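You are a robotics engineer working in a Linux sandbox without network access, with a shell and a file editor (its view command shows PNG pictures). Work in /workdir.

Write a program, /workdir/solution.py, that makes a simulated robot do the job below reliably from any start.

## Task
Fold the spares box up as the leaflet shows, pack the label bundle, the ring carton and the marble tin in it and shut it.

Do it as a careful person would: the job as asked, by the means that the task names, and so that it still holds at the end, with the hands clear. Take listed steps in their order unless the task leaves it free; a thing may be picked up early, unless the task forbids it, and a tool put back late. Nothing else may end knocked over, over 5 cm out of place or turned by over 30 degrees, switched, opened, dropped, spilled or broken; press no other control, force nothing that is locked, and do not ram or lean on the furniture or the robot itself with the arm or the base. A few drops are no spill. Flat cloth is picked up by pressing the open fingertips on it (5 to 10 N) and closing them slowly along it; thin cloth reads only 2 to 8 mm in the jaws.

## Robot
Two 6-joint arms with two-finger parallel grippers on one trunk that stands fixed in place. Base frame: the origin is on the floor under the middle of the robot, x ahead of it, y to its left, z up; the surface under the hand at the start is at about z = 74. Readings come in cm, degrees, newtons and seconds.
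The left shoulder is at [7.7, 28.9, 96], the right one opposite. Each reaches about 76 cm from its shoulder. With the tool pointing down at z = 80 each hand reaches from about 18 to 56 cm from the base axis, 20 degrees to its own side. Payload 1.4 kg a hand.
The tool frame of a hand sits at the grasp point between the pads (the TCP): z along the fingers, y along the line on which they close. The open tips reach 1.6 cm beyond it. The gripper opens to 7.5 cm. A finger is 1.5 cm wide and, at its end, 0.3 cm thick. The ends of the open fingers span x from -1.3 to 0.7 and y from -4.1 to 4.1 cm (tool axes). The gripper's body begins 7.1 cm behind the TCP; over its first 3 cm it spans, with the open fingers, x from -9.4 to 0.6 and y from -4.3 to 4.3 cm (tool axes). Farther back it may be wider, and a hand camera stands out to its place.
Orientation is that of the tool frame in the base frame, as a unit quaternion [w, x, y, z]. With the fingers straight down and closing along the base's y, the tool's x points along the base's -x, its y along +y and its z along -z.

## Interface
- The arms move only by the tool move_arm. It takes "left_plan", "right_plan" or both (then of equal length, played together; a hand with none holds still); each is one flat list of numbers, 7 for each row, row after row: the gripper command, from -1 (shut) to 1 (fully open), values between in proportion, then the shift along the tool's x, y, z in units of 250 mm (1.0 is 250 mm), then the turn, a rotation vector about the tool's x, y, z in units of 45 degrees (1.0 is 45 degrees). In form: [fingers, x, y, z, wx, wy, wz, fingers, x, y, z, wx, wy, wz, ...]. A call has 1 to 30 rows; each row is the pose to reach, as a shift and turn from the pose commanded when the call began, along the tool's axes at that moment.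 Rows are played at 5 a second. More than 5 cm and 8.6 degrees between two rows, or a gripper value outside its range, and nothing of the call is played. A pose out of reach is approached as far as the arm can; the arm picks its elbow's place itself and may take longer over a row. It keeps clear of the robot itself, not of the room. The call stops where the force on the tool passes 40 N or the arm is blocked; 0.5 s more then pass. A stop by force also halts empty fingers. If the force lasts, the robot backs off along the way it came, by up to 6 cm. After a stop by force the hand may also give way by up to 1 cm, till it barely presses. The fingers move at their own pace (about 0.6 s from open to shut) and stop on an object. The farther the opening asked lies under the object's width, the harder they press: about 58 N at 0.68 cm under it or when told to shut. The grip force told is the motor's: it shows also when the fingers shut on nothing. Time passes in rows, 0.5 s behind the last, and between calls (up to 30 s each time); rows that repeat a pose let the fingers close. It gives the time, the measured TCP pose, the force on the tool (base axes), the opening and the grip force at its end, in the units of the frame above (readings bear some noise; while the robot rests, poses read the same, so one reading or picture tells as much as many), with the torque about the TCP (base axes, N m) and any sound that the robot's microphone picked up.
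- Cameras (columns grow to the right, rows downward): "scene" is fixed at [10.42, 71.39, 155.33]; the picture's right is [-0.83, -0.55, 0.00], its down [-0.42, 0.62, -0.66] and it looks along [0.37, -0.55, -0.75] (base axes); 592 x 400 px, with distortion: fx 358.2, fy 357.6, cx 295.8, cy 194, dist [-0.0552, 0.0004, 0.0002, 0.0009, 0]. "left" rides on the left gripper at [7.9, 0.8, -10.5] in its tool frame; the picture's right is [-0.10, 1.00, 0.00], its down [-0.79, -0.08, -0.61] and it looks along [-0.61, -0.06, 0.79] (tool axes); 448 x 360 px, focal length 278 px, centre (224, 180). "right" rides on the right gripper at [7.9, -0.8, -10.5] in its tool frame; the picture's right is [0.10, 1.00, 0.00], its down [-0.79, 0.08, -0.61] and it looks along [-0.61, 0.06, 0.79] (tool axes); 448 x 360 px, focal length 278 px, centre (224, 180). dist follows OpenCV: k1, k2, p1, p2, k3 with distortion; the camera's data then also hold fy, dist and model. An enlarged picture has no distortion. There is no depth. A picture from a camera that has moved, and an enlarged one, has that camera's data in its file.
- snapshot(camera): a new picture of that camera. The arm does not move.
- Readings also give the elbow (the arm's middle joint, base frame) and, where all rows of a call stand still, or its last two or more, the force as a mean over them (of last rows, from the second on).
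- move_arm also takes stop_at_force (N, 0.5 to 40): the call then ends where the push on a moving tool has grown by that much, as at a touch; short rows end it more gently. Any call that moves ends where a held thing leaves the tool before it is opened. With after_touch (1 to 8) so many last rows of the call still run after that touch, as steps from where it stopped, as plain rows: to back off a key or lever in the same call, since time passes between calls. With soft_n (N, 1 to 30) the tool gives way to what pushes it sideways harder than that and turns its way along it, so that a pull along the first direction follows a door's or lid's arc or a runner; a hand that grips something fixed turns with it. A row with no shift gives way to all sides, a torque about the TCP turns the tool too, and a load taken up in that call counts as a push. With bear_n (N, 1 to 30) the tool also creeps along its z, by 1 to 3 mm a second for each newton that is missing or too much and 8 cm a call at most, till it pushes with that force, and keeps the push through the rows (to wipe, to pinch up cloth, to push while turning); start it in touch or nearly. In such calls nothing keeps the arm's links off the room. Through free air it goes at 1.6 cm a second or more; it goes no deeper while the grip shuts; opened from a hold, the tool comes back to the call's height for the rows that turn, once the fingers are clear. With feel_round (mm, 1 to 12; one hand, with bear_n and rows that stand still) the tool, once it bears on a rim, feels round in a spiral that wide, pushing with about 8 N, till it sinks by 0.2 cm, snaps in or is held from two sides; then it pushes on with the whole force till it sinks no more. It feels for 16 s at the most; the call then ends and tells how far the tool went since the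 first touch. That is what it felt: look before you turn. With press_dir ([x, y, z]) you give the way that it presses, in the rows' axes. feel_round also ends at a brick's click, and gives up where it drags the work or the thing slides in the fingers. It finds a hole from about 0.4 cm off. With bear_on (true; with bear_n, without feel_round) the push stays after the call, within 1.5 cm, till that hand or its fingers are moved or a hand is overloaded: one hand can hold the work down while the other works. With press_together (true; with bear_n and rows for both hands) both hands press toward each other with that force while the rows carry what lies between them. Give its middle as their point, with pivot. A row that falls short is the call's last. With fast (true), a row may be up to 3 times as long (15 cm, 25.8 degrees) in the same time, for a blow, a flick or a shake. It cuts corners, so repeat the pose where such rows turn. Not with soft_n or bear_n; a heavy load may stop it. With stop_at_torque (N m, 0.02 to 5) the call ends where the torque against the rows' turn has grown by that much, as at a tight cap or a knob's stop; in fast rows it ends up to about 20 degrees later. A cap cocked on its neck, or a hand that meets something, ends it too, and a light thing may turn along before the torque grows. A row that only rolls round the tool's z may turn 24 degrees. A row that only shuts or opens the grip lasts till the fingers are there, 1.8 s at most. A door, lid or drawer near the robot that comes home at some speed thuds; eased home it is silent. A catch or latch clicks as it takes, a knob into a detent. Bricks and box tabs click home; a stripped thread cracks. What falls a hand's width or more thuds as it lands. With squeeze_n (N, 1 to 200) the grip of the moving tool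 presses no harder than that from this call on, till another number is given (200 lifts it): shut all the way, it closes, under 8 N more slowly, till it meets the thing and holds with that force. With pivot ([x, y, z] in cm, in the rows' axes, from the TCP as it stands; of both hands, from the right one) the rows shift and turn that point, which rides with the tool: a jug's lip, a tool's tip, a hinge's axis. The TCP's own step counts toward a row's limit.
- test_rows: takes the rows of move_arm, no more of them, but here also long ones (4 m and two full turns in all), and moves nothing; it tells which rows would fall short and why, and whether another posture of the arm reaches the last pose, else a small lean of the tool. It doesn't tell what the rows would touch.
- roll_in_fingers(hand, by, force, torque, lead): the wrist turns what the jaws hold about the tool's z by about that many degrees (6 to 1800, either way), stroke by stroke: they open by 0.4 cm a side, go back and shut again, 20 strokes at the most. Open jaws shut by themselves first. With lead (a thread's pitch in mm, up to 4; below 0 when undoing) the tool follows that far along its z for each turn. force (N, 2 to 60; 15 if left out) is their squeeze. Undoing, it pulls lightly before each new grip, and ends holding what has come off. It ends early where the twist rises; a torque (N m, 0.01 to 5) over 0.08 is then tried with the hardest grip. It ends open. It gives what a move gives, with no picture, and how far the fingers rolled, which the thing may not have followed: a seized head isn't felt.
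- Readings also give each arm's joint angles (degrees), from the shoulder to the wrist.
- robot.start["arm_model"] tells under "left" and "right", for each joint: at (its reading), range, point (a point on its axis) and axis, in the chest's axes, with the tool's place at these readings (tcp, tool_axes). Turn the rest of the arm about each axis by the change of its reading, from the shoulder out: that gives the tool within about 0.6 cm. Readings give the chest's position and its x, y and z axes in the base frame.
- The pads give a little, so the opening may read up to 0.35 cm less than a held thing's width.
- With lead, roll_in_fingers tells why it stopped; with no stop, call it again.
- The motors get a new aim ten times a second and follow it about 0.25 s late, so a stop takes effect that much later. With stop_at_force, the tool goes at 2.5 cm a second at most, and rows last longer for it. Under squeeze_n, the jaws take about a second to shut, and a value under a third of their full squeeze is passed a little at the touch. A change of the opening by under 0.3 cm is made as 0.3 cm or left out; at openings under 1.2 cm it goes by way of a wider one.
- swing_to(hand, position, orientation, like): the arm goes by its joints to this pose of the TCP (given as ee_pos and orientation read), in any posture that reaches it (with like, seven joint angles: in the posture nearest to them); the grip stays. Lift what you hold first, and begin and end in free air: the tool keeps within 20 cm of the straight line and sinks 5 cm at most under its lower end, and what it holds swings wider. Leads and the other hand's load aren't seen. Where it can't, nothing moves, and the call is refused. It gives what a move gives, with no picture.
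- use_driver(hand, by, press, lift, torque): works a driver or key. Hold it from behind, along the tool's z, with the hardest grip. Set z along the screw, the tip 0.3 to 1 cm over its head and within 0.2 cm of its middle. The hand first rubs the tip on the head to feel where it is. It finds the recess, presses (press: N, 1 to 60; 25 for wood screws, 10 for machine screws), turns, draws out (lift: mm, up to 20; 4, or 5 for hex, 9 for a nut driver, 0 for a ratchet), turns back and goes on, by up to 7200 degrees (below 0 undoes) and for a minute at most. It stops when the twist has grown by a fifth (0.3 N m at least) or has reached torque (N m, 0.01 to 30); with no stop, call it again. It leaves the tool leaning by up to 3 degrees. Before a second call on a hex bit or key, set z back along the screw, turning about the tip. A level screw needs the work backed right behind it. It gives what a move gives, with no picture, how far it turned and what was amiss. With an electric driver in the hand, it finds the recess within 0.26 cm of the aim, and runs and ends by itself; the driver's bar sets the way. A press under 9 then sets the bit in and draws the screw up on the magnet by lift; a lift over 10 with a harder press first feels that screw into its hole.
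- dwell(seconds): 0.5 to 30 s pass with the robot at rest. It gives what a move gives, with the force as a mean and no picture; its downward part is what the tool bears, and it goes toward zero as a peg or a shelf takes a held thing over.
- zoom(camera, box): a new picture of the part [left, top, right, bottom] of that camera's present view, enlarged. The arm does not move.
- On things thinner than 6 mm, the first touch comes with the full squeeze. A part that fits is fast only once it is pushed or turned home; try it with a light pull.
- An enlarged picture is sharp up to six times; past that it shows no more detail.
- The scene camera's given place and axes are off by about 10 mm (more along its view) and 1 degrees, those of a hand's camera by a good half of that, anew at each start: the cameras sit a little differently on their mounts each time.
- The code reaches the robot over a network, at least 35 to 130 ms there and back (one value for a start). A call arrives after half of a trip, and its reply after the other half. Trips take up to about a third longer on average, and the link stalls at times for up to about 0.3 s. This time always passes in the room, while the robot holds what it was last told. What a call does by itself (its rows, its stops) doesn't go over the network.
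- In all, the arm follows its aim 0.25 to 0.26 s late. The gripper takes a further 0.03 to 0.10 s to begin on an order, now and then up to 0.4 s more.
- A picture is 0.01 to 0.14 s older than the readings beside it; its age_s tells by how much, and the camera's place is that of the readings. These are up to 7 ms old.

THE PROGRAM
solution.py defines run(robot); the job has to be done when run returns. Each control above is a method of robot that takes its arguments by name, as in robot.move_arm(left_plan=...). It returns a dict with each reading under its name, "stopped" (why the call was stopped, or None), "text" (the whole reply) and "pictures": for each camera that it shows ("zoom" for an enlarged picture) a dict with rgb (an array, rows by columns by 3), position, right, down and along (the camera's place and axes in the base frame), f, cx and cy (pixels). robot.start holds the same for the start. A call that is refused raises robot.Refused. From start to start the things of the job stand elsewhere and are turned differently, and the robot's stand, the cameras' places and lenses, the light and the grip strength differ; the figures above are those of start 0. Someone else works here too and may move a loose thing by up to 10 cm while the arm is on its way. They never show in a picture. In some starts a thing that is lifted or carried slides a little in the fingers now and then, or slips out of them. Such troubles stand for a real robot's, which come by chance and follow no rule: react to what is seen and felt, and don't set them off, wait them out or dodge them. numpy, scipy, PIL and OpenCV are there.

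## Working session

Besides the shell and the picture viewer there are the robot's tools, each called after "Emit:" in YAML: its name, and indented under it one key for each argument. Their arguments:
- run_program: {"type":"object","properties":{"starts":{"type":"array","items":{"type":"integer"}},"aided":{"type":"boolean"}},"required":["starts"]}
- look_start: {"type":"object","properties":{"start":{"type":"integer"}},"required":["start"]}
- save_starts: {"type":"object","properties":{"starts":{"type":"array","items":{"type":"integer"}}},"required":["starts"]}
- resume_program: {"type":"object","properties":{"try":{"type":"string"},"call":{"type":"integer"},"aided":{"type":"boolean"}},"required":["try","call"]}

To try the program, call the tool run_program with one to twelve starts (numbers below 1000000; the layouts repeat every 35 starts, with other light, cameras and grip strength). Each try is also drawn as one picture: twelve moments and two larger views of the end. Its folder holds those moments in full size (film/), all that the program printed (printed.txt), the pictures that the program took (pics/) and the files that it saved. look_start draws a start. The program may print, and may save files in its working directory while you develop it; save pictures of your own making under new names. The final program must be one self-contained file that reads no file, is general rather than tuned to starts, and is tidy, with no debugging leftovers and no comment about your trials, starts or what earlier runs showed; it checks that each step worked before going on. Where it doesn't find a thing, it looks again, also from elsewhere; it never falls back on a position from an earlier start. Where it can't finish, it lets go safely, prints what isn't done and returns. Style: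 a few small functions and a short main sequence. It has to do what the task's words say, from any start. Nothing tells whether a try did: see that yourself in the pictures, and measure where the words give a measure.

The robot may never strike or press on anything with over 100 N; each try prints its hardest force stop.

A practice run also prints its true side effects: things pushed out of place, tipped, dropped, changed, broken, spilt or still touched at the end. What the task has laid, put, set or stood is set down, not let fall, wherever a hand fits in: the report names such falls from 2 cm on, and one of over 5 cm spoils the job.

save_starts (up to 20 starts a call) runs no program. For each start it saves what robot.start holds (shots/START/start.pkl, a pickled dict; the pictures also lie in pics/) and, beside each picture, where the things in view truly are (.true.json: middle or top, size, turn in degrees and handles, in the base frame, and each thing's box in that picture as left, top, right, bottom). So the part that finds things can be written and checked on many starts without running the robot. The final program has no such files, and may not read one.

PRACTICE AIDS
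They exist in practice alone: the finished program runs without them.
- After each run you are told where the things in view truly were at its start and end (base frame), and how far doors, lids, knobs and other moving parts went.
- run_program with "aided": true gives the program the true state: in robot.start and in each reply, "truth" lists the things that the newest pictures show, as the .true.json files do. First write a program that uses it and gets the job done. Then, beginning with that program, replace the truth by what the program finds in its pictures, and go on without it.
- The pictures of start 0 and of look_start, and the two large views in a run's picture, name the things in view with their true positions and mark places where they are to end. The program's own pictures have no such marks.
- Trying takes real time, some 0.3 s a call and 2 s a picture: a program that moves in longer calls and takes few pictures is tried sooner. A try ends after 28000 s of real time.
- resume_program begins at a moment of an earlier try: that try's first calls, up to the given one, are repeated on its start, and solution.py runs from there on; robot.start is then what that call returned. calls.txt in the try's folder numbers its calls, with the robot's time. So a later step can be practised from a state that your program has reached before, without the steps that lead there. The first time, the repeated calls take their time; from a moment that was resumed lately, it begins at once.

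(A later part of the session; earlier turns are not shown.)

```bash
cd /workdir; cat parts/5_fold.py
```

```text
# ---------------------------------------------------------------- folding

EASING = np.linspace(0, 1, 25) ** 1.3


def slope(angle):
    """The direction (inward, up) of a panel that is folded by this angle."""
    return np.array([-np.cos(np.radians(angle)), np.sin(np.radians(angle))])


def bent_by(bench, *names):
    return sum(bench.angles.get(name, 0) for name in names)


def hinge_frame(bench, name, along):
    """A frame on the table under a flat panel's hinge: x away from the panel, y along the hinge."""
    panel = PANELS[name]
    axis = np.array([*panel.axis, 0.0])
    return bench.box @ Frame(np.column_stack([np.cross(axis, UP), axis, UP]), (*panel.hinge, 0) + along * axis)


def aside(bench, arm, goal):
    """A waypoint like goal, but on the arm's own side of the box, out of the other hand's way."""
    x, y, z = goal.tool.t
    y = max(y, bench.box.t[1] + 14) if arm.side == "left" else min(y, bench.box.t[1] - 17)
    place = np.array([np.clip(x, 30, 44), y, max(z, TABLE + 11)])
    swing = bearing(place - SHOULDER[arm.side]) - bearing(goal.tool.t - SHOULDER[arm.side])
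    return Way(Frame(turn(swing * UP) @ goal.tool.R, place), goal.width, np.zeros(3), 3)


def come_in(bench, arm, *route, **options):
    bench.move(arm, aside(bench, arm, route[0]), *route, **options)


def let_go(bench, *arms, height=7.5):
    """Ease the hands' push, take them straight up to a height over the table, and then aside."""
    routes = {}
    for arm in arms:
        if arm.goal.width < min(arm.width - 0.1, 1):
            bench.release(arm)
        here, goal = arm.tool, arm.goal
        above = Way(Frame(t=max(0, TABLE + height - arm.tip()[2]) * UP) @ here, goal.width, np.zeros(3), 1.5)
        routes[arm] = [*[Way(here, goal.width, goal.push * share, 1) for share in (0.6, 0.3, 0)], above, aside(bench, arm, above)]
    bench.move_both(routes, in_step=True)


def hold_down(bench, arm, spot, roll, force, width=5.0, lean=0, toward=None, brace=(0, 0)):
    """Press the card to the table at a spot (box frame) with the fingertips, and stay so."""
    point, roll = bench.box((*spot, CARD)[:3]), bench.box.yaw + roll
    R = reaching(arm, point, roll, roll + 180 if toward is None else bench.box.yaw + toward, lean)
    come_in(bench, arm, way(point + 9 * UP, R, width), way(point + 2 * UP, R, width), way(point, R, width, push=-3 * UP, step=0.7),
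            *[way(point, R, width, push=bench.box.R @ (*brace, -force) * share) for share in (0.5, 0.75, 1, 1)])


class Lever:
    """The rear finger of an open hand at work on a panel, placed by its distance from the hinge and its height."""

    def __init__(self, bench, arm, name, along, length, roll, effort, grip, skew=0, cant=0):
        self.bench, self.arm, self.hinge, self.flat = bench, arm, hinge_frame(bench, name, along), bent_by(bench, name) < 9
        self.length, self.roll, self.effort, self.grip, self.skew, self.cant = length, roll, effort, grip, skew, cant
        self.finger, self.lean = -np.sign(roll), 8

    def at(self, u, z, forward=0, up=0, step=1.0, width=OPEN, lean=0):
        R = self.hinge.R @ turn((self.cant, 0, 0)) @ pointing(self.roll, self.lean + lean)
        return way(self.hinge(u, 0, z), R, width, self.finger, self.hinge.R @ (forward, self.skew * forward, up), step)

    def tip(self):
        return self.hinge.inv(self.arm.tip(self.finger))[::2]

    def move(self, *route):
        self.bench.move(self.arm, *route)

    def meet_edge(self, gap):
        """Set the fingertip on the table, or below the panel if that overhangs, and bring its pad hard against the edge."""
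        at, length = self.at, self.length
        self.move(at(-gap - length, 1.3), *[at(-gap - length, 0, 0, -3, 0.5)] * 2)
        u, z = self.tip()
        floor, press, self.lean = (z, -2, 8) if z > -0.6 else (-0.9, 0, 14)
        for forward in (6, 8, 9):
            self.move(*[at(u + 0.5, floor, forward * share, press) for share in (0.5, 1, 1)])
            u = self.tip()[0]
            if u > -0.7 - length:
                break
        self.move(*[at(u, floor - 0.3, self.grip * share, 1.5 * press) for share in (0.6, 0.9, 0.9)])

    def pry(self, gap):
        """Lift the flat panel by the friction of the pad on its edge; gives the height to which it held."""
        at, length, grip, lift, angle = self.at, self.length, self.grip, 0.6 * self.effort, 0
        self.meet_edge(gap)
        u, z = self.tip()
        shift = u + length

        def on_edge(angle):
            c, s, up = np.cos(np.radians(angle)), np.sin(np.radians(angle)), np.interp(angle, (0, 2, 12), (-1.5, 1, lift))
            return at(shift - length * c, z + length * s, grip * c + up * s, up * c - 0.7 * grip * s)

        for stage in np.split(42 * EASING, (13, 19)):
            self.move(*map(on_edge, stage))
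            u, rise = self.tip() - (0, z)
            if np.hypot(min(u - shift, 0), rise) < length - 1.1 or u - shift > 1.5 - length * np.cos(np.radians(stage[-1])):
                self.move(at(u - 1, 4.5))
                self.withdraw()
                break
            angle = np.degrees(np.arcsin(np.clip(rise / length, 0, 0.9)))
            shift, lift = u + length * np.cos(np.radians(angle)), lift + np.clip(0.15 * (stage[-1] - angle), -1, 1)
        self.hinge, self.lean = self.hinge @ Frame(t=(np.clip(shift - 0.3, -1.5, 1.5), 0, 0)), 8
        return length * np.sin(np.radians(angle))

    def withdraw(self):
        self.move(self.at(-1.2 - self.length, 0.6 * self.tip()[1]))

    def behind(self, angle, force, step=0.8):
        """The waypoint at which the finger, from behind the panel, holds it at this angle."""
        c, s, late = np.cos(np.radians(angle)), np.sin(np.radians(angle)), np.clip((angle - 45) / 40, 0, 1)
        edge = np.array([-self.length * c, max(self.length * s - 1.3, 0.1)])
        face = (self.length - 1.1) * np.array([-c, s]) + (-0.15 * s, CARD / 2 - 0.15 * c)
        along = np.interp(angle, (25, 60, 85, 120, 160), (5, 0, 0, -0.4 * force, 0))
        return self.at(*(edge + late * (face - edge)), force * s + along * c, force * c - along * s / 2, step,
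                       np.interp(angle, (45, 85, 140, 170), (OPEN, 3, 3, 2)), np.interp(angle, (85, 160), (0, 14)))

    def angle(self):
        u, z = self.tip()
        return np.degrees(np.arctan2(z - CARD / 2, -u))

    def loosen(self):
        """Pry the panel up, if it is still flat, till its edge stays off the table."""
        if self.flat:
            come_in(self.bench, self.arm, self.at(2 - self.length, 7.5, step=2.5, width=3), self.at(1 - self.length, 3.5, step=2, width=5))
            if not any(self.pry(gap) > 2.1 for gap in (1.1, 0.5, 0.9)):
                raise Stuck("the finger slips off the card's edge")
            self.withdraw()
        else:
            come_in(self.bench, self.arm, self.at(-0.9 - self.length, 9, step=2.5), self.at(-0.9 - self.length, 2, step=1.5))
        return self

    def fold(self, end, shift=0):
        """Fold the loosened panel to the angle end, from a place shifted along it; hold it there, and let it spring back."""
        self.hinge = self.hinge @ Frame(t=(0, shift, 0))
        force, done = self.effort, min(88, end - 15)
        angles = [angle for angle in (6, 9, 12, 15, 19, 24, 30, 37, 45, 52, 60, 67, 74, 81) if angle < done]
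        self.move(self.at(-0.9 - self.length, 0.1), *[self.behind(angle, force * min(1, angle / 60)) for angle in (*angles, done, done)])
        for attempt in range(8):
            lag = done - self.angle()
            force, goal = min(force + np.clip(0.2 * lag, -2, 2), 11), min(end, done + np.clip(32 - 1.5 * lag, 0, 30))
            self.move(*[self.behind(angle, force) for angle in (*np.linspace(done, goal, 4)[1:], goal)])
            if done == end:
                break
            done = goal
        self.bench.wait(1)
        self.move(*[self.behind(end * (0.55 + 0.45 * share), 0.5 * force * share, 1.2) for share in np.linspace(1, 0, 6)])


def fold_side(bench, name, end):
    if name[1] < 0:
        hold_down(bench, bench.left, (7, 2), 260, 18, 0, 32, 255, (-6, -1))
        Lever(bench, bench.right, name, -2.4, 5.3, -90, 5.3, 10.5, 0.2, 8).loosen().fold(end, -2.3)
    else:
        hold_down(bench, bench.right, (-4.5, 1), 275, 18, 0, 30, 50, (3, 0))
        Lever(bench, bench.left, name, -3, 5.3, 90, 5.3, 10.5).loosen().fold(end)
    let_go(bench, bench.left, bench.right)


def ear_ways(s, e, angle):
    """The directions (box frame) along an ear at this angle, and in which it swings on."""
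    c, n = np.cos(np.radians(angle)), np.sin(np.radians(angle))
    return np.array([-s * n, e * c, 0]), np.array([-s * c, -e * n, 0])


def fold_back_ear(bench, name, end):
    """Sweep a back ear round with the outer fingertip, pushing low so that its side stays upright."""
    s = name[1]

    def at(angle, rise=0.0, gap=0.0, step=0.8):
        along, ahead = ear_ways(s, 1, angle)
        lean, z, width = (np.interp(angle, (0, 50, 120), values) for values in ((3, 6, 20), (1.3, 1.4, 1.8), (5.5, 3.5, 3)))
        R = pointing(268, lean, bearing(ahead))
        point = (s * 10.15, 7.57, z + rise) + 4.3 * along - (CARD / 2 + gap) * ahead - R @ (0.6, -0.25 * s * (angle > 90), 0)
        return way(bench.box(point), bench.box.R @ R, width, -s, 1.5 * bench.box.R @ ahead * (gap == 0), step)

    hold_down(bench, bench.right, (2, -16), 180, 10)
    swing_ear(bench, bench.left, at, bench.angles.get(name, 0), end)


FINGER = np.array([(x, y, -h) for h, back, thick in ((0, -0.7, 0.25), (1.5, -2.3, 0.5)) for x in (0.6, back) for y in (0, thick)])


def fold_front_ear(bench, name, end):
    """Sweep a front ear round with the inner finger and pinch it toward its side, which the back ear props up."""
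    s = name[1]
    R = reaching(bench.right, bench.box(s * 9, -4, 4), bench.box.yaw + 270, bench.box.yaw + (65 if s > 0 else 90), 10, 15)
    offsets = FINGER * (1, s, 1) @ R.T @ bench.box.R

    def at(angle, rise=0.0, gap=0.0, step=0.8):
        along, ahead = ear_ways(s, -1, angle)
        reach = np.interp(angle, (0, 90, 140), (5.0, 4.2, 4.2))
        point = (s * 10.15, -7.57, 3.5 + 0.7 * rise) + reach * along - (np.max(offsets @ ahead) + CARD / 2 + gap) * ahead
        width = np.clip(10.15 - s * point[0] + np.interp(angle, (80, 125), (2.2, CARD / 2)), 2.0, OPEN)
        return way(bench.box(point), R, width, s, 2 * bench.box.R @ ahead * (gap == 0 and angle < 110), step)

    hold_down(bench, bench.left, (-2, 15), 190, 10)
    swing_ear(bench, bench.right, at, bench.angles.get(name, 0), end)


def swing_ear(bench, arm, at, start, end):
    """Take an ear well past square, as it springs back, along the waypoints that at gives for its angles."""
    start = min(start, 0)
    come_in(bench, arm, at(start, 6.5, 2, 2.5), at(start, gap=2, step=1.5), *map(at, np.linspace(start, 45, 5)))
    bench.move(arm, *map(at, (60, 75, 90, 90)))
    bench.move(arm, *map(at, np.linspace(102, end, 5)), at(end), at(end))
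    bench.wait(1)
    bench.move(arm, *[at(angle, gap=0.1, step=1.2) for angle in np.linspace(end, 70, 5)], at(70, 6.5, 0.3, 1.5))
    let_go(bench, bench.left, bench.right, height=9)


class Rim(Lever):
    """The right hand at work on the inner wall, while the front wall still lies flat."""

    def __init__(self, bench):
        super().__init__(bench, bench.right, "front", 2, 11.2, 90, 3.4, 13)

    def arch(self):
        """Lift the inner wall's edge into an arch till the first crease, at the arch's crown, gives."""
        def lifting(rise, extra=0):
            return self.at(u + rise ** 2 / 22, z + rise, self.grip + extra, np.interp(rise, (0, 0.4, 2.3, 3.3), (-1.5, 0.7, 0.1, -0.6)))

        self.meet_edge(1.1)
        u, z = self.tip()
        self.move(*map(lifting, 4.2 * EASING), lifting(4.2), lifting(4.2))
        if self.tip()[0] < u + 1.7:
            self.move(*[lifting(4.5, 2)] * 5)
        u, z = self.tip()
        self.move(self.at(u - 0.5, z), self.at(u - 2, 7.5, step=1.5))

    def crease(self):
        """Wedge the finger under the loosened inner wall, stand that up and push it over till it meets the other finger."""
        def pushing(angle, reach, force, width):
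            return self.at(*(-5.33, CARD / 2) + reach * slope(angle) - 0.15 * slope(angle + 90), force, -1, 0.7, width)

        self.move(self.at(-12.5, 7.5, step=2, lean=16), self.at(-12.5, 1.5, step=1.5, lean=32), self.at(-12.3, 0.1, 0, -1.5, 0.6, lean=32))
        self.move(*[self.at(u, 0.1, force, -2, 0.6, lean=lean) for u, force, lean in ((-10, 4, 32), (-6.2, 6, 32), (-6, 6, 15), (-5.9, 5, 0))])
        self.move(pushing(86, 3.3, 4, 3), pushing(100, 3.3, 7, 1.9), *[pushing(118, 3.3, 8, 1.9)] * 4)
        self.bench.wait(1)
        self.move(pushing(100, 3.3, 4, 2.5), pushing(70, 3.3, 1, 5), self.at(-9.5, 3))


class Front:
    """The right hand at work on the front wall and its rolled rim; places are (inward, up) from the wall's hinge."""

    def __init__(self, bench, arm):
        self.bench, self.arm, self.hinge = bench, arm, hinge_frame(bench, "front", 2)

    def at(self, place, lean, width, finger=0, push=(0, 0), step=0.8):
        R = self.hinge.R @ turn((0, -lean, 0)) @ pointing(90, 12, -90)
        return way(self.hinge(place[0], 0, place[1]), R, width, finger, self.hinge.R @ (push[0], 0, push[1]), step)

    def move(self, *route, **options):
        self.bench.move(self.arm, *route, **options)

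    @staticmethod
    def on_inner(front, top, inner, length):
        return (0, CARD / 2) + 5.33 * slope(front) + 0.69 * slope(front + top) + length * slope(front + top + inner)

    def raise_wall(self):
        """Push the shut fingers under the wall's top, take the wall up nearly to the ears, and let it spring back."""
        def raising(front, force=4.0, radius=5.5, step=0.6):
            return self.at(radius * slope(front), 50, 0, 0, force * (slope(front + 90) - np.interp(front, (25, 55), (1, 0)) * slope(front)), step)

        come_in(self.bench, self.arm, self.at((-14, 8), 50, 0, step=2.5), self.at((-12, 0.5), 50, 0, step=1.5), self.at((-9, 0.5), 50, 0))
        self.move(*[self.at((u, 0.5), 50, 0, push=(force, 0)) for u, force in ((-7, 2), (-5.8, 5), (-5.8, 5))])
        self.move(*map(raising, (12, 20, 30, 40, 50)))
        self.move(*[raising(front, 4, 5) for front in (60, 70, 78, 78)])
        self.move(*[raising(front, force, 5, 1) for front, force in ((60, 2), (40, 0))], raising(25, 0, 11, 2))

    def wall_angle(self):
        u, z = self.hinge.inv(self.arm.tip(-1))[::2]
        return np.degrees(np.arctan2(z - CARD / 2, -u - 0.15))

    def stand_wall(self):
        """Push the wall upright with the outer finger, while the inner one passes over the inner wall."""
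        def standing(front, lean, width, force):
            return self.at((0, CARD / 2) + 4.3 * slope(front) - 0.15 * slope(front + 90), lean, width, -1, force * slope(front + 90))

        rest, across = [bent_by(self.bench, name) for name in ("front", "top", "inner")], slope(155)
        rim = 5.5 * slope(rest[0])
        rim -= np.clip((OPEN - (self.on_inner(*rest, 5.5) - rim) @ across) / 2, 0.5, 1.5) * across
        come_in(self.bench, self.arm, self.at(rim + 7.5 * slope(65), 25, OPEN, -1, step=2), self.at(rim - slope(65), 25, OPEN, -1, step=1.5))
        force, stages = 5.5, [(front, 20 + 0.34 * front) for front in (35, 50, 65, 78, 78) if front > rest[0] - 10]
        self.move(*[standing(front, lean, OPEN, force * front / 88) for front, lean in stages])
        force += np.clip(0.12 * (79 - self.wall_angle()), -2.5, 1.5)
        for attempt in range(4):
            self.move(*[standing(88, 50, OPEN, force)] * 3)
            if self.wall_angle() > 86:
                break
            force += min(0.3 * (90 - self.wall_angle()), 2.5)
        self.move(*[standing(88, 50, width, force) for width in (6.8, 6.1, 6.1)], squeeze_n=200)
        return force

    def roll(self):
        """Take the inner wall down over the ears with the inner finger, while the outer one keeps the wall upright."""
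        def rolling(total):
            inner, strain = max(total - 180, 8), np.clip((total - rest) / 33, 0, 1)
            tip = self.on_inner(88, total - 88 - inner, inner, 3.8) - 0.15 * slope(total + 90)
            span = tip - (-0.4, np.interp(total, (180, 215, 245, 270), (3.8, 2.5, 1.8, 1.5)))
            push = strain * np.interp(total, (180, 190, 215, 260), (5.5, 8, 8, 3)) * slope(np.interp(total, (230, 270), (270, 300)))
            return self.at(tip, bearing(span), np.linalg.norm(span), 1, push + (0.85 * (1 - strain) * need, 0))

        need, rest = self.stand_wall(), 88 + bent_by(self.bench, "top", "inner")
        for stage in ((150, 160, 170), (180, 184), (174, 165), (180, 190, 197), (205, 215), (225, 235), (247, 260)):
            self.bench.work({self.arm: list(map(rolling, (*stage, stage[-1])))})
            if self.arm.width > self.arm.goal.width + 0.8 or self.arm.tip()[2] > self.arm.goal.tool(0, 0, TIP)[2] + 1.8:
                raise Stuck("the inner wall has caught on something")

    def seat_tabs(self):
        """Squeeze the two walls together at their feet, which brings the tabs over their slots, and rock them in."""
        self.bench.work({self.arm: [self.at((1.1, 0.2), 0, 2.9, push=(0, -3))] * 3})
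        for lean, squeeze in ((0, 200), (-4, 30), (-4, 14)):
            self.move(*[self.at((0.35, 0.6), lean, 0)] * 6, squeeze_n=squeeze)
        self.move(*[self.at((0.35, 0.8), 0, 2)] * 3, *[self.at((0, 0.8), 0, OPEN)] * 4, squeeze_n=200)
        self.bench.work({self.arm: [self.at((0, 11), 0, OPEN)]})


def hold_floor(bench):
    hold_down(bench, bench.left, (-2.5, 1.5), 230, 16, 0, 25, 285, (0, -3))


def crease_rim(bench):
    hold_floor(bench)
    rim = Rim(bench)
    come_in(bench, bench.right, rim.at(-11, 7.5, step=2.5))
    if bent_by(bench, "top", "inner") < 14:
        rim.arch()
    rim.crease()
    let_go(bench, bench.left, bench.right, height=9)


def raise_front(bench):
    hold_floor(bench)
    Front(bench, bench.right).raise_wall()
    let_go(bench, bench.left, bench.right, height=9)


def roll_front(bench):
    front = Front(bench, bench.right)
    if bent_by(bench, "front") < 78:
        hold_floor(bench)
        front.roll()
    else:
        press_rim(bench)
        if bench.clicks >= 2:
            return
        come_in(bench, bench.right, front.at((1.1, 8), 0, 5, step=2), front.at((1.1, 1), 0, 5))
    front.seat_tabs()
    let_go(bench, bench.left, bench.right, height=9)


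def press_rim(bench):
    """Press the front wall's rim down, so that the tabs go right home."""
    rim, R = bench.box(0, -7.4, 5.7), bench.box.R @ pointing(90)
    park(bench, bench.right)
    come_in(bench, bench.left, way(rim + 3 * UP, R, 5), way(rim + 0.8 * UP, R, 5, step=0.7))
    bench.move(bench.left, *[way(rim, R, 5, push=-force * UP) for force in np.repeat((5, 10, 16, 22, 28), 3)])
    let_go(bench, bench.left, height=10)
```

```bash
cd /workdir; cat parts/1_geo.py parts/3_ctl.py parts/8_job.py
```

```text
"""Fold the spares box as its leaflet shows, pack the three things in it and shut it.

Lengths are in cm, angles in degrees, forces in N. The box frame has its origin under the middle
of the box's floor, x across the box and y toward the lid.
"""
from collections import namedtuple
from functools import partial

import cv2
import numpy as np
from scipy.optimize import least_squares
from scipy.spatial.transform import Rotation

TABLE = 74.0
UP = np.array([0.0, 0.0, 1.0])


class Stuck(Exception):
    """A step of the job could not be done."""


# ---------------------------------------------------------------- frames

def turn(vector):
    """The rotation matrix of a rotation vector."""
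    return Rotation.from_rotvec(np.radians(vector)).as_matrix()


def turned(matrix):
    """The rotation vector of a rotation matrix."""
    return np.degrees(Rotation.from_matrix(matrix).as_rotvec())


def heading(angle):
    return np.array([np.cos(np.radians(angle)), np.sin(np.radians(angle)), 0.0])


def bearing(vector):
    return np.degrees(np.arctan2(vector[1], vector[0]))


def wrap(angle):
    return (angle + 180) % 360 - 180


class Frame:
    """A rigid motion; call it to map points."""

    def __init__(self, R=np.eye(3), t=(0, 0, 0)):
        self.R, self.t = np.asarray(R, float), np.asarray(t, float)

    def __call__(self, *point):
        return np.asarray(point[0] if len(point) == 1 else point, float) @ self.R.T + self.t

    def __matmul__(self, other):
        return Frame(self.R @ other.R, self(other.t))

    @property
    def inv(self):
        return Frame(self.R.T, -self.R.T @ self.t)

    @property
    def yaw(self):
        return bearing(self.R[:, 0])

    def toward(self, other, share):
        return Frame(self.R @ turn(share * turned(self.R.T @ other.R)), self.t + share * (other.t - self.t))


def on_table(x, y, yaw):
    return Frame(turn(yaw * UP), (x, y, TABLE))


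def pointing(roll, lean=0.0, toward=0.0):
    """Fingers down with the tool's x along the bearing roll, their tips then swung toward a bearing."""
    return turn(lean * heading(toward - 90)) @ turn(roll * UP) @ np.diag([1.0, -1.0, -1.0])


# ---------------------------------------------------------------- the arms' geometry

SHOULDER = {"left": np.array([6.0, 30.0, 96.0]), "right": np.array([6.0, -30.0, 96.0])}
UPPER_ARM, FOREARM, WRIST, CRANK = 26.4, 25.22, 7.39, 13.76
HAND = np.array([4.43, 0.0, 16.63])
LOWEST = np.array([-140, -88, 22, -88, -88, -118])
HIGHEST = np.array([140, 118, 175, 88, 88, 118])
HAND_CORNERS = np.array([(x, s * y, z) for s in (-1, 1) for x, y, z in (
    (0.6, 4, 1.6), (0.6, 6.2, -4), (-9.2, 6.2, -4), (-9.2, 6.2, -7), (0.6, 6.2, -7), (9.5, 2, -10.5))])
CHEST = (16.6, 88)


def joints_for(side, tool):
    """The joint angles that give a tool frame; a place out of reach gives a straight arm."""
    wrist = tool(-HAND) - SHOULDER[side]
    swing = bearing(wrist)
    out, along = heading(swing), tool.R[:, 2]
    pitch = np.arctan2(along @ out, along[2]) % (2 * np.pi)
    r, z = wrist @ out - 2.0 - WRIST * np.sin(pitch), wrist[2] - WRIST * np.cos(pitch)
    elbow = np.arccos(np.clip((r * r + z * z - UPPER_ARM ** 2 - FOREARM ** 2) / (2 * UPPER_ARM * FOREARM), -1, 1))
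    lift = np.arctan2(r, z) - np.arctan2(FOREARM * np.sin(elbow), UPPER_ARM + FOREARM * np.cos(elbow))
    normal = out * np.cos(pitch) - UP * np.sin(pitch)
    roll = np.arctan2(np.cross(normal, tool.R[:, 0]) @ along, normal @ tool.R[:, 0])
    tilt = np.arcsin(np.clip(along @ heading(swing + 90), -1, 1))
    return np.degrees([0, lift, elbow, pitch - lift - elbow, tilt, roll]) + [swing, 0, CRANK, -CRANK, 0, 0]


def chain(side, joints):
    """The tool frame at these joint angles, each joint's axis and a point on it."""
    out, across = heading(joints[0]), heading(joints[0] + 90)
    pitch, (tilt, roll) = sum(joints[1:4]), np.radians(joints[4:])

    def way(angle):
        return out * np.sin(np.radians(angle)) + UP * np.cos(np.radians(angle))

    links = [SHOULDER[side], 2.0 * out, UPPER_ARM * way(joints[1]), FOREARM * way(joints[1] + joints[2] - CRANK),
             WRIST * way(pitch), np.zeros(3)]
    points, normal = np.cumsum(links, axis=0), way(pitch + 90)
    z = way(pitch) * np.cos(tilt) + across * np.sin(tilt)
    x = normal * np.cos(roll) + np.cross(z, normal) * np.sin(roll)
    R = np.column_stack([x, np.cross(z, x), z])
    return Frame(R, points[-1] + R @ HAND), np.array([UP, across, across, across, -normal, z]), points


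def leeway(side, tool):
    """How far the joints stay from their limits at this tool frame."""
    joints = joints_for(side, tool)
    return min(np.min(joints - LOWEST), np.min(HIGHEST - joints))


def clear_of_chest(tool):
    """The tool frame, moved forward as far as the robot needs to keep the hand off its chest."""
    corners = tool(HAND_CORNERS)
    return Frame(t=(np.max(CHEST[0] - corners[corners[:, 2] < CHEST[1], 0], initial=0), 0, 0)) @ tool


# ---------------------------------------------------------------- moving the arms

OPEN = 7.5
TIP = 1.6
MOST_GIVE = 11.8
STIFFNESS = np.array([80.0, 80.0, 80.0, 12.0, 10.0, 10.0])
FLAW_SPREAD = np.array([2, 2, 2, 3.5, 3, 3] + [0.7] * 3 + [0.6] * 3 + [1.2, 1.2, 0.5, 0.4])
Way = namedtuple("Way", "tool width push step", defaults=[np.zeros(3), 1.0])


def way(point, R, width=OPEN, finger=0, push=(0, 0, 0), step=2.5):
    """A waypoint with a fingertip (finger -1 or 1 along the tool's y; 0 for their middle) at a point.

    There the hand is to push with the given force; it gets there in rows of step cm.
    """
    return Way(Frame(R, point - R @ (0, finger * width / 2, TIP)), width, np.asarray(push, float), step)


def pose_in(reply, side):
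    w, x, y, z = reply[side + "_orientation"]
    return Frame(Rotation.from_quat([x, y, z, w]).as_matrix(), reply[side + "_ee_pos"])


def outreach(joints):
    return (UPPER_ARM * np.sin(np.radians(joints[1])) + FOREARM * np.sin(np.radians(joints[1] + joints[2] - CRANK))) / 40


def bent(joints, flaws):
    """How far the true joint angles lie from their readings."""
    return flaws[:6] + np.eye(6)[1] * (0.9 + flaws[15]) * outreach(joints)


def true_tool(side, joints, flaws):
    return Frame(t=flaws[12:15]) @ chain(side, joints + bent(joints, flaws))[0]


class Arm:
    """One arm: its readings, its commanded pose and the flaws that set the true hand apart from the readings.

    The flaws are six joint offsets, the camera's shift and turn on its mount, the arm's shift and its sag.
    """

    def __init__(self, side, start):
        self.side, self.flaws, self.slack = side, np.zeros(len(FLAW_SPREAD)), np.zeros(6)
        self.mount = pose_in(start, side).inv @ stated_camera(start["pictures"][side])
        self.read(start)
        self.restart()

    def read(self, reply):
        self.joints = joints_for(self.side, pose_in(reply, self.side))
        self.width, self.force = reply[self.side + "_gripper_width"], np.array(reply[self.side + "_force"])
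        self.holding = reply[self.side + "_grasp_force"] > 2.5 and self.width > 0.12

    def restart(self):
        """Take the present pose as the commanded one."""
        self.command = chain(self.side, self.joints)[0]
        self.goal = Way(self.tool, self.width, np.zeros(3), 1.0)

    @property
    def tool(self):
        return true_tool(self.side, self.joints, self.flaws)

    @property
    def camera(self):
        return self.tool @ nudged(self.mount, self.flaws[6:12])

    def tip(self, finger=0):
        return self.tool(0, finger * self.width / 2, TIP)

    def unwound(self, route):
        """The route with a waypoint halfway through each big turn, so that the wrist goes the way round that it can."""
        ways = []
        for start, goal in zip([self.goal, *route], route):
            if np.linalg.norm(turned(start.tool.R.T @ goal.tool.R)) > 100:
                halfway = chain(self.side, (joints_for(self.side, start.tool) + joints_for(self.side, goal.tool)) / 2)[0]
                ways.append(goal._replace(tool=Frame(halfway.R, (start.tool.t + goal.tool.t) / 2)))
            ways.append(goal)
        return ways

    def counts(self, route):
        """The number of rows for each leg of a route."""
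        legs = [(start.tool.inv @ goal.tool, goal.step) for start, goal in zip([self.goal, *route], route)]
        return [int(max(np.linalg.norm(leg.t), np.linalg.norm(turned(leg.R)) / 2.7) / step) + 1 for leg, step in legs]

    def rows(self, route, counts):
        """Commanded poses that lead along the route, with the joints' friction and give allowed for."""
        rows, reached = [(self.command, self.goal.width)], self.joints
        for goal, count in zip(route, counts):
            start, self.goal = self.goal, goal
            for share in np.arange(1, count + 1) / count:
                joints = joints_for(self.side, Frame(t=-self.flaws[12:15]) @ start.tool.toward(goal.tool, share))
                joints -= bent(joints, self.flaws)
                self.slack, reached = np.clip(self.slack + (joints - reached) / 0.2, -1, 1), joints
                tool, axes, points = chain(self.side, joints)
                torques = np.cross(axes, tool(0, 0, TIP) - points) @ (start.push + share * (goal.push - start.push)) / 100
                friction = np.array([0.25, 0.3 + 1.1 * outreach(joints), 0.75, 0.8, 0.8, 0.9])
                give = np.degrees(torques / STIFFNESS)
                give *= MOST_GIVE / max(MOST_GIVE, *abs(give), np.linalg.norm(chain(self.side, joints + give)[0].t - tool.t))
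                aim = joints + self.slack * friction + give
                aim, last = clear_of_chest(chain(self.side, np.clip(aim, LOWEST + 1, HIGHEST - 1))[0]), rows[-1][0]
                parts = int(max(np.linalg.norm(aim.t - last.t) / 4.9, np.linalg.norm(turned(last.R.T @ aim.R)) / 8.5)) + 1
                rows += [(last.toward(aim, k / parts), start.width + share * (goal.width - start.width))
                         for k in range(1, parts + 1)]
        return rows[1:]

    def plan(self, rows):
        numbers = []
        for pose, width in rows:
            step = self.command.inv @ pose
            numbers += [np.clip(2 * width / OPEN - 1, -1, 1), *step.t / 25, *turned(step.R) / 45]
        self.command = rows[-1][0]
        return [float(number) for number in numbers]


class Bench:
    """The robot, with what is known of the box: its place and its hinge angles."""

    def __init__(self, robot):
        self.robot, self.box, self.angles, self.locked, self.clicks, self.stopped = robot, None, {}, (), 0, None
        self.left, self.right = Arm("left", robot.start), Arm("right", robot.start)

    def take(self, reply):
        for arm in (self.left, self.right):
            arm.read(reply)
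        self.clicks += reply["text"].count("click")
        return reply

    def move(self, arm, *route, **options):
        return self.move_both({arm: arm.unwound(route)}, **options)

    def move_both(self, routes, in_step=False, **options):
        counts = {arm: arm.counts(route) for arm, route in routes.items()}
        rows = {arm: arm.rows(route, np.max(list(counts.values()), 0) if in_step else counts[arm])
                for arm, route in routes.items()}
        count = max(map(len, rows.values()))
        for first in range(0, count, 30):
            plans = {arm.side + "_plan": arm.plan((own + own[-1:] * count)[first:min(first + 30, count)])
                     for arm, own in rows.items()}
            reply = self.take(self.robot.move_arm(**plans, **options))
            if reply["stopped"] or "short by" in reply["text"]:
                for arm in (self.left, self.right):
                    arm.restart()
                self.stopped = reply["stopped"] or ("the arms would meet" if "other arm" in reply["text"] else "a pose was out of reach")
                raise Stuck(self.stopped)

    def work(self, routes):
        """Move the hands in step with card between their fingers; if the card gives way and so ends the call, go on."""
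        goals = {arm: [routes.get(arm, [arm.goal])[-1]] * 3 for arm in (self.left, self.right)}
        for attempt in (routes, goals, goals):
            try:
                return self.move_both(attempt, in_step=True)
            except Stuck as why:
                if "held thing" not in str(why):
                    raise
        raise Stuck("the card keeps leaving the fingers")

    def grip(self, arm, squeeze):
        """Shut the fingers with this force, and wait till they have met something or each other."""
        for attempt in range(4):
            self.move(arm, *[arm.goal._replace(width=0)] * 6, squeeze_n=squeeze)
            if arm.holding or arm.width < 0.12:
                break

    def release(self, arm, by=2.5):
        self.move(arm, *[Way(arm.tool, min(arm.width + by, OPEN))] * 4)

    def recover(self):
        """After a stop the robot's aim is known only roughly: lift the hands and give it a new one."""
        if self.stopped:
            arms, apart, self.stopped = (self.left, self.right), "arms would meet" in self.stopped, None
            if apart:
                self.move_both({arm: [Way(Frame(t=(0, y, 2)) @ arm.tool, arm.width)] for arm, y in zip(arms, (3, -4))})
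            for arm in arms:
                if 0.12 < arm.width < OPEN - 0.3:
                    self.release(arm, OPEN)
            self.move_both({arm: [Way(Frame(t=max(TABLE + 12 - arm.tip()[2], 0) * UP) @ arm.tool, arm.width)] for arm in arms})
            for arm in arms:
                arm.restart()
                x, y, z, w = Rotation.from_matrix(arm.command.R).as_quat()
                self.take(self.robot.swing_to(hand=arm.side, position=arm.command.t.tolist(), orientation=[w, x, y, z]))

    def wait(self, seconds):
        return self.take(self.robot.dwell(seconds=seconds))

    def picture(self, camera):
        return self.robot.snapshot(camera=camera)["pictures"][camera]

    def look(self, arm):
        """A picture from a hand's camera, with that camera's true frame and the part that the hand leaves clear."""
        picture = self.picture(arm.side)
        return dict(picture, camera=arm.camera, clear=past_fingers(picture, arm.tool.inv @ arm.camera, arm.width))


# ---------------------------------------------------------------- the job

def retreat(bench):
    """Let go and take both hands clear, whatever has happened."""
    for attempt in range(3):
        try:
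            bench.recover()
            return let_go(bench, bench.left, bench.right, height=12)
        except (Stuck, bench.robot.Refused) as why:
            print("While taking the hands clear:", why)


def tried(bench, step, *arguments):
    """Run a step and tell whether it ran through; if not, the hands are taken clear."""
    try:
        step(*arguments)
        bench.recover()
        return True
    except Stuck as why:
        print("A step was broken off:", why)
        retreat(bench)
        return False


def achieve(bench, what, done, step, expected={}, place=None, tries=4):
    """Repeat a step, with the box at a place and a look at it after each time, till it is seen to be done."""
    for attempt in range(tries):
        if done():
            return
        if place:
            tried(bench, line_up, bench, place)
        guess = expected if tried(bench, step, bench) else {name: bent_by(bench, name) for name in expected}
        if not any(tried(bench, survey, bench, guess) for look in range(2)):
            raise Stuck("the box was lost from sight")
    if not done():
        raise Stuck(f"couldn't {what}")


def crease(bench, name, fold, least, end, expected, place):
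    """Fold a panel so far that it stays at the angle least or more; each time a little farther."""
    def step(bench):
        nonlocal end
        rest = bent_by(bench, name)
        end = min(end + (least + 3 - rest) * 1.5 * (rest > least - 20), 178)
        fold(bench, name, end)

    achieve(bench, f"fold the {name if isinstance(name, str) else name[0]}", lambda: bent_by(bench, name) >= least, step, expected, place, 5)


def line_up(bench, target):
    """Slide the box to where the next step needs it, unless it lies there."""
    def step(bench):
        spots = {bench.left: (0, 24, 0), bench.right: (0, 0 if bent_by(bench, "front", "top", "inner") > 15 else -12, 0)}
        slide(bench, spots, bench.box, target)
        bench.box = target
        let_go(bench, bench.left, bench.right)

    achieve(bench, "slide the box into place", lambda: np.linalg.norm((bench.box.t - target.t) * (1, 0.5, 0)) < 1.3
            and abs(bench.box.yaw - target.yaw) < 4.5, step, tries=3)


TRAY_PLACE, LID_PLACE = on_table(37.5, 14.6, 1), on_table(37.2, 3, 0)


def set_up(bench):
    """Find the blank, clear the table for it, lay it out between the hands and gauge them on it."""
    def needed(points):
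        return any(within(bench.box.toward(TRAY_PLACE, share).inv(points), margin).any()
                   for share, margin in ((0, 0), (0.33, 0.8), (0.67, 0.8), (1, 2.8)))

    find_blank(bench)
    park(bench, bench.left)
    gauge(bench, bench.right, 2.5)
    for thing in reversed(THINGS):
        tried(bench, make_room, bench, thing, needed)
    park(bench, bench.right)
    view_blank(bench, bench.left, 0.5)
    lay_out(bench, TRAY_PLACE)
    if not (gauge(bench, bench.left, 2.5) and gauge(bench, bench.right, 0.01)):
        raise Stuck("the hands' cameras don't make out the blank")
    survey(bench)


def fold_sides(bench):
    for s in (-1, 1):
        crease(bench, ("side", s), fold_side, 80, 157 - 2 * s, {("ear", s, 1): -15, ("ear", s, -1): -15, ("side", s): 84}, TRAY_PLACE)


def fold_ears(bench):
    for e, fold, least, end in ((1, fold_back_ear, 84, 166), (-1, fold_front_ear, 78, 158)):
        for s in (-1, 1):
            crease(bench, ("ear", s, e), fold, least, end, {("ear", s, e): least + 6}, TRAY_PLACE)


def fold_front(bench):
    achieve(bench, "crease the front wall's rim", lambda: bent_by(bench, "top", "inner") > 45, crease_rim, dict(top=60), TRAY_PLACE, 6)
    achieve(bench, "raise the front wall", lambda: bent_by(bench, "front") > 22, raise_front, dict(front=42, top=60), TRAY_PLACE)
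    rolled = dict(front=90, top=88, inner=92)
    achieve(bench, "roll the inner wall in till its tabs click", lambda: bench.clicks >= 2, roll_front, rolled, TRAY_PLACE, 6)
    tried(bench, press_rim, bench)
    bench.angles.update(rolled)
    bench.locked = [*rolled, *[name for s in (-1, 1) for name in (("side", s), ("ear", s, -1))]]
    bench.angles.update({name: 90 for name in bench.locked[3:]})
    survey(bench)


def fold_lid(bench):
    line_up(bench, LID_PLACE)
    for wing in (("wing", -1), ("wing", 1)):
        if wing[1] > 0 or table_under_near_wing(bench):
            tried(bench, achieve, bench, "loosen a wing", lambda: bent_by(bench, wing) > 8, partial(loosen_wing, s=wing[1]), {wing: 18}, LID_PLACE, 3)
        crease(bench, wing, fold_lid_panel, 87, 174, {wing: 95}, LID_PLACE)
    crease(bench, "flap", fold_lid_panel, 42, 98, dict(flap=55), LID_PLACE)
    achieve(bench, "raise the lid", lambda: bent_by(bench, "back", "lid") > 22, raise_lid, dict(back=33, lid=0))


def pack_things(bench):
    for thing in THINGS:
        achieve(bench, f"pack the {thing.name}", partial(place_in_box, bench, thing), partial(pack, thing=thing), tries=6)


def shut_box(bench):
    achieve(bench, "shut the lid", lambda: bent_by(bench, "back", "lid") > 172, shut_lid, dict(back=88, lid=93, flap=86))


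STEPS = {"lay the blank out": set_up, "stand the sides up": fold_sides, "fold the ears in": fold_ears,
         "roll the front wall over": fold_front, "fold the lid up": fold_lid, "pack the three things": pack_things,
         "shut the box": shut_box}


def run(robot):
    bench, open_steps = Bench(robot), list(STEPS)
    try:
        for what, step in STEPS.items():
            step(bench)
            open_steps.remove(what)
    except (Stuck, robot.Refused) as why:
        print(f"Stopped: {why}. Not done: {', '.join(open_steps)}.")
        retreat(bench)
    tried(bench, park, bench, bench.left, bench.right)
```

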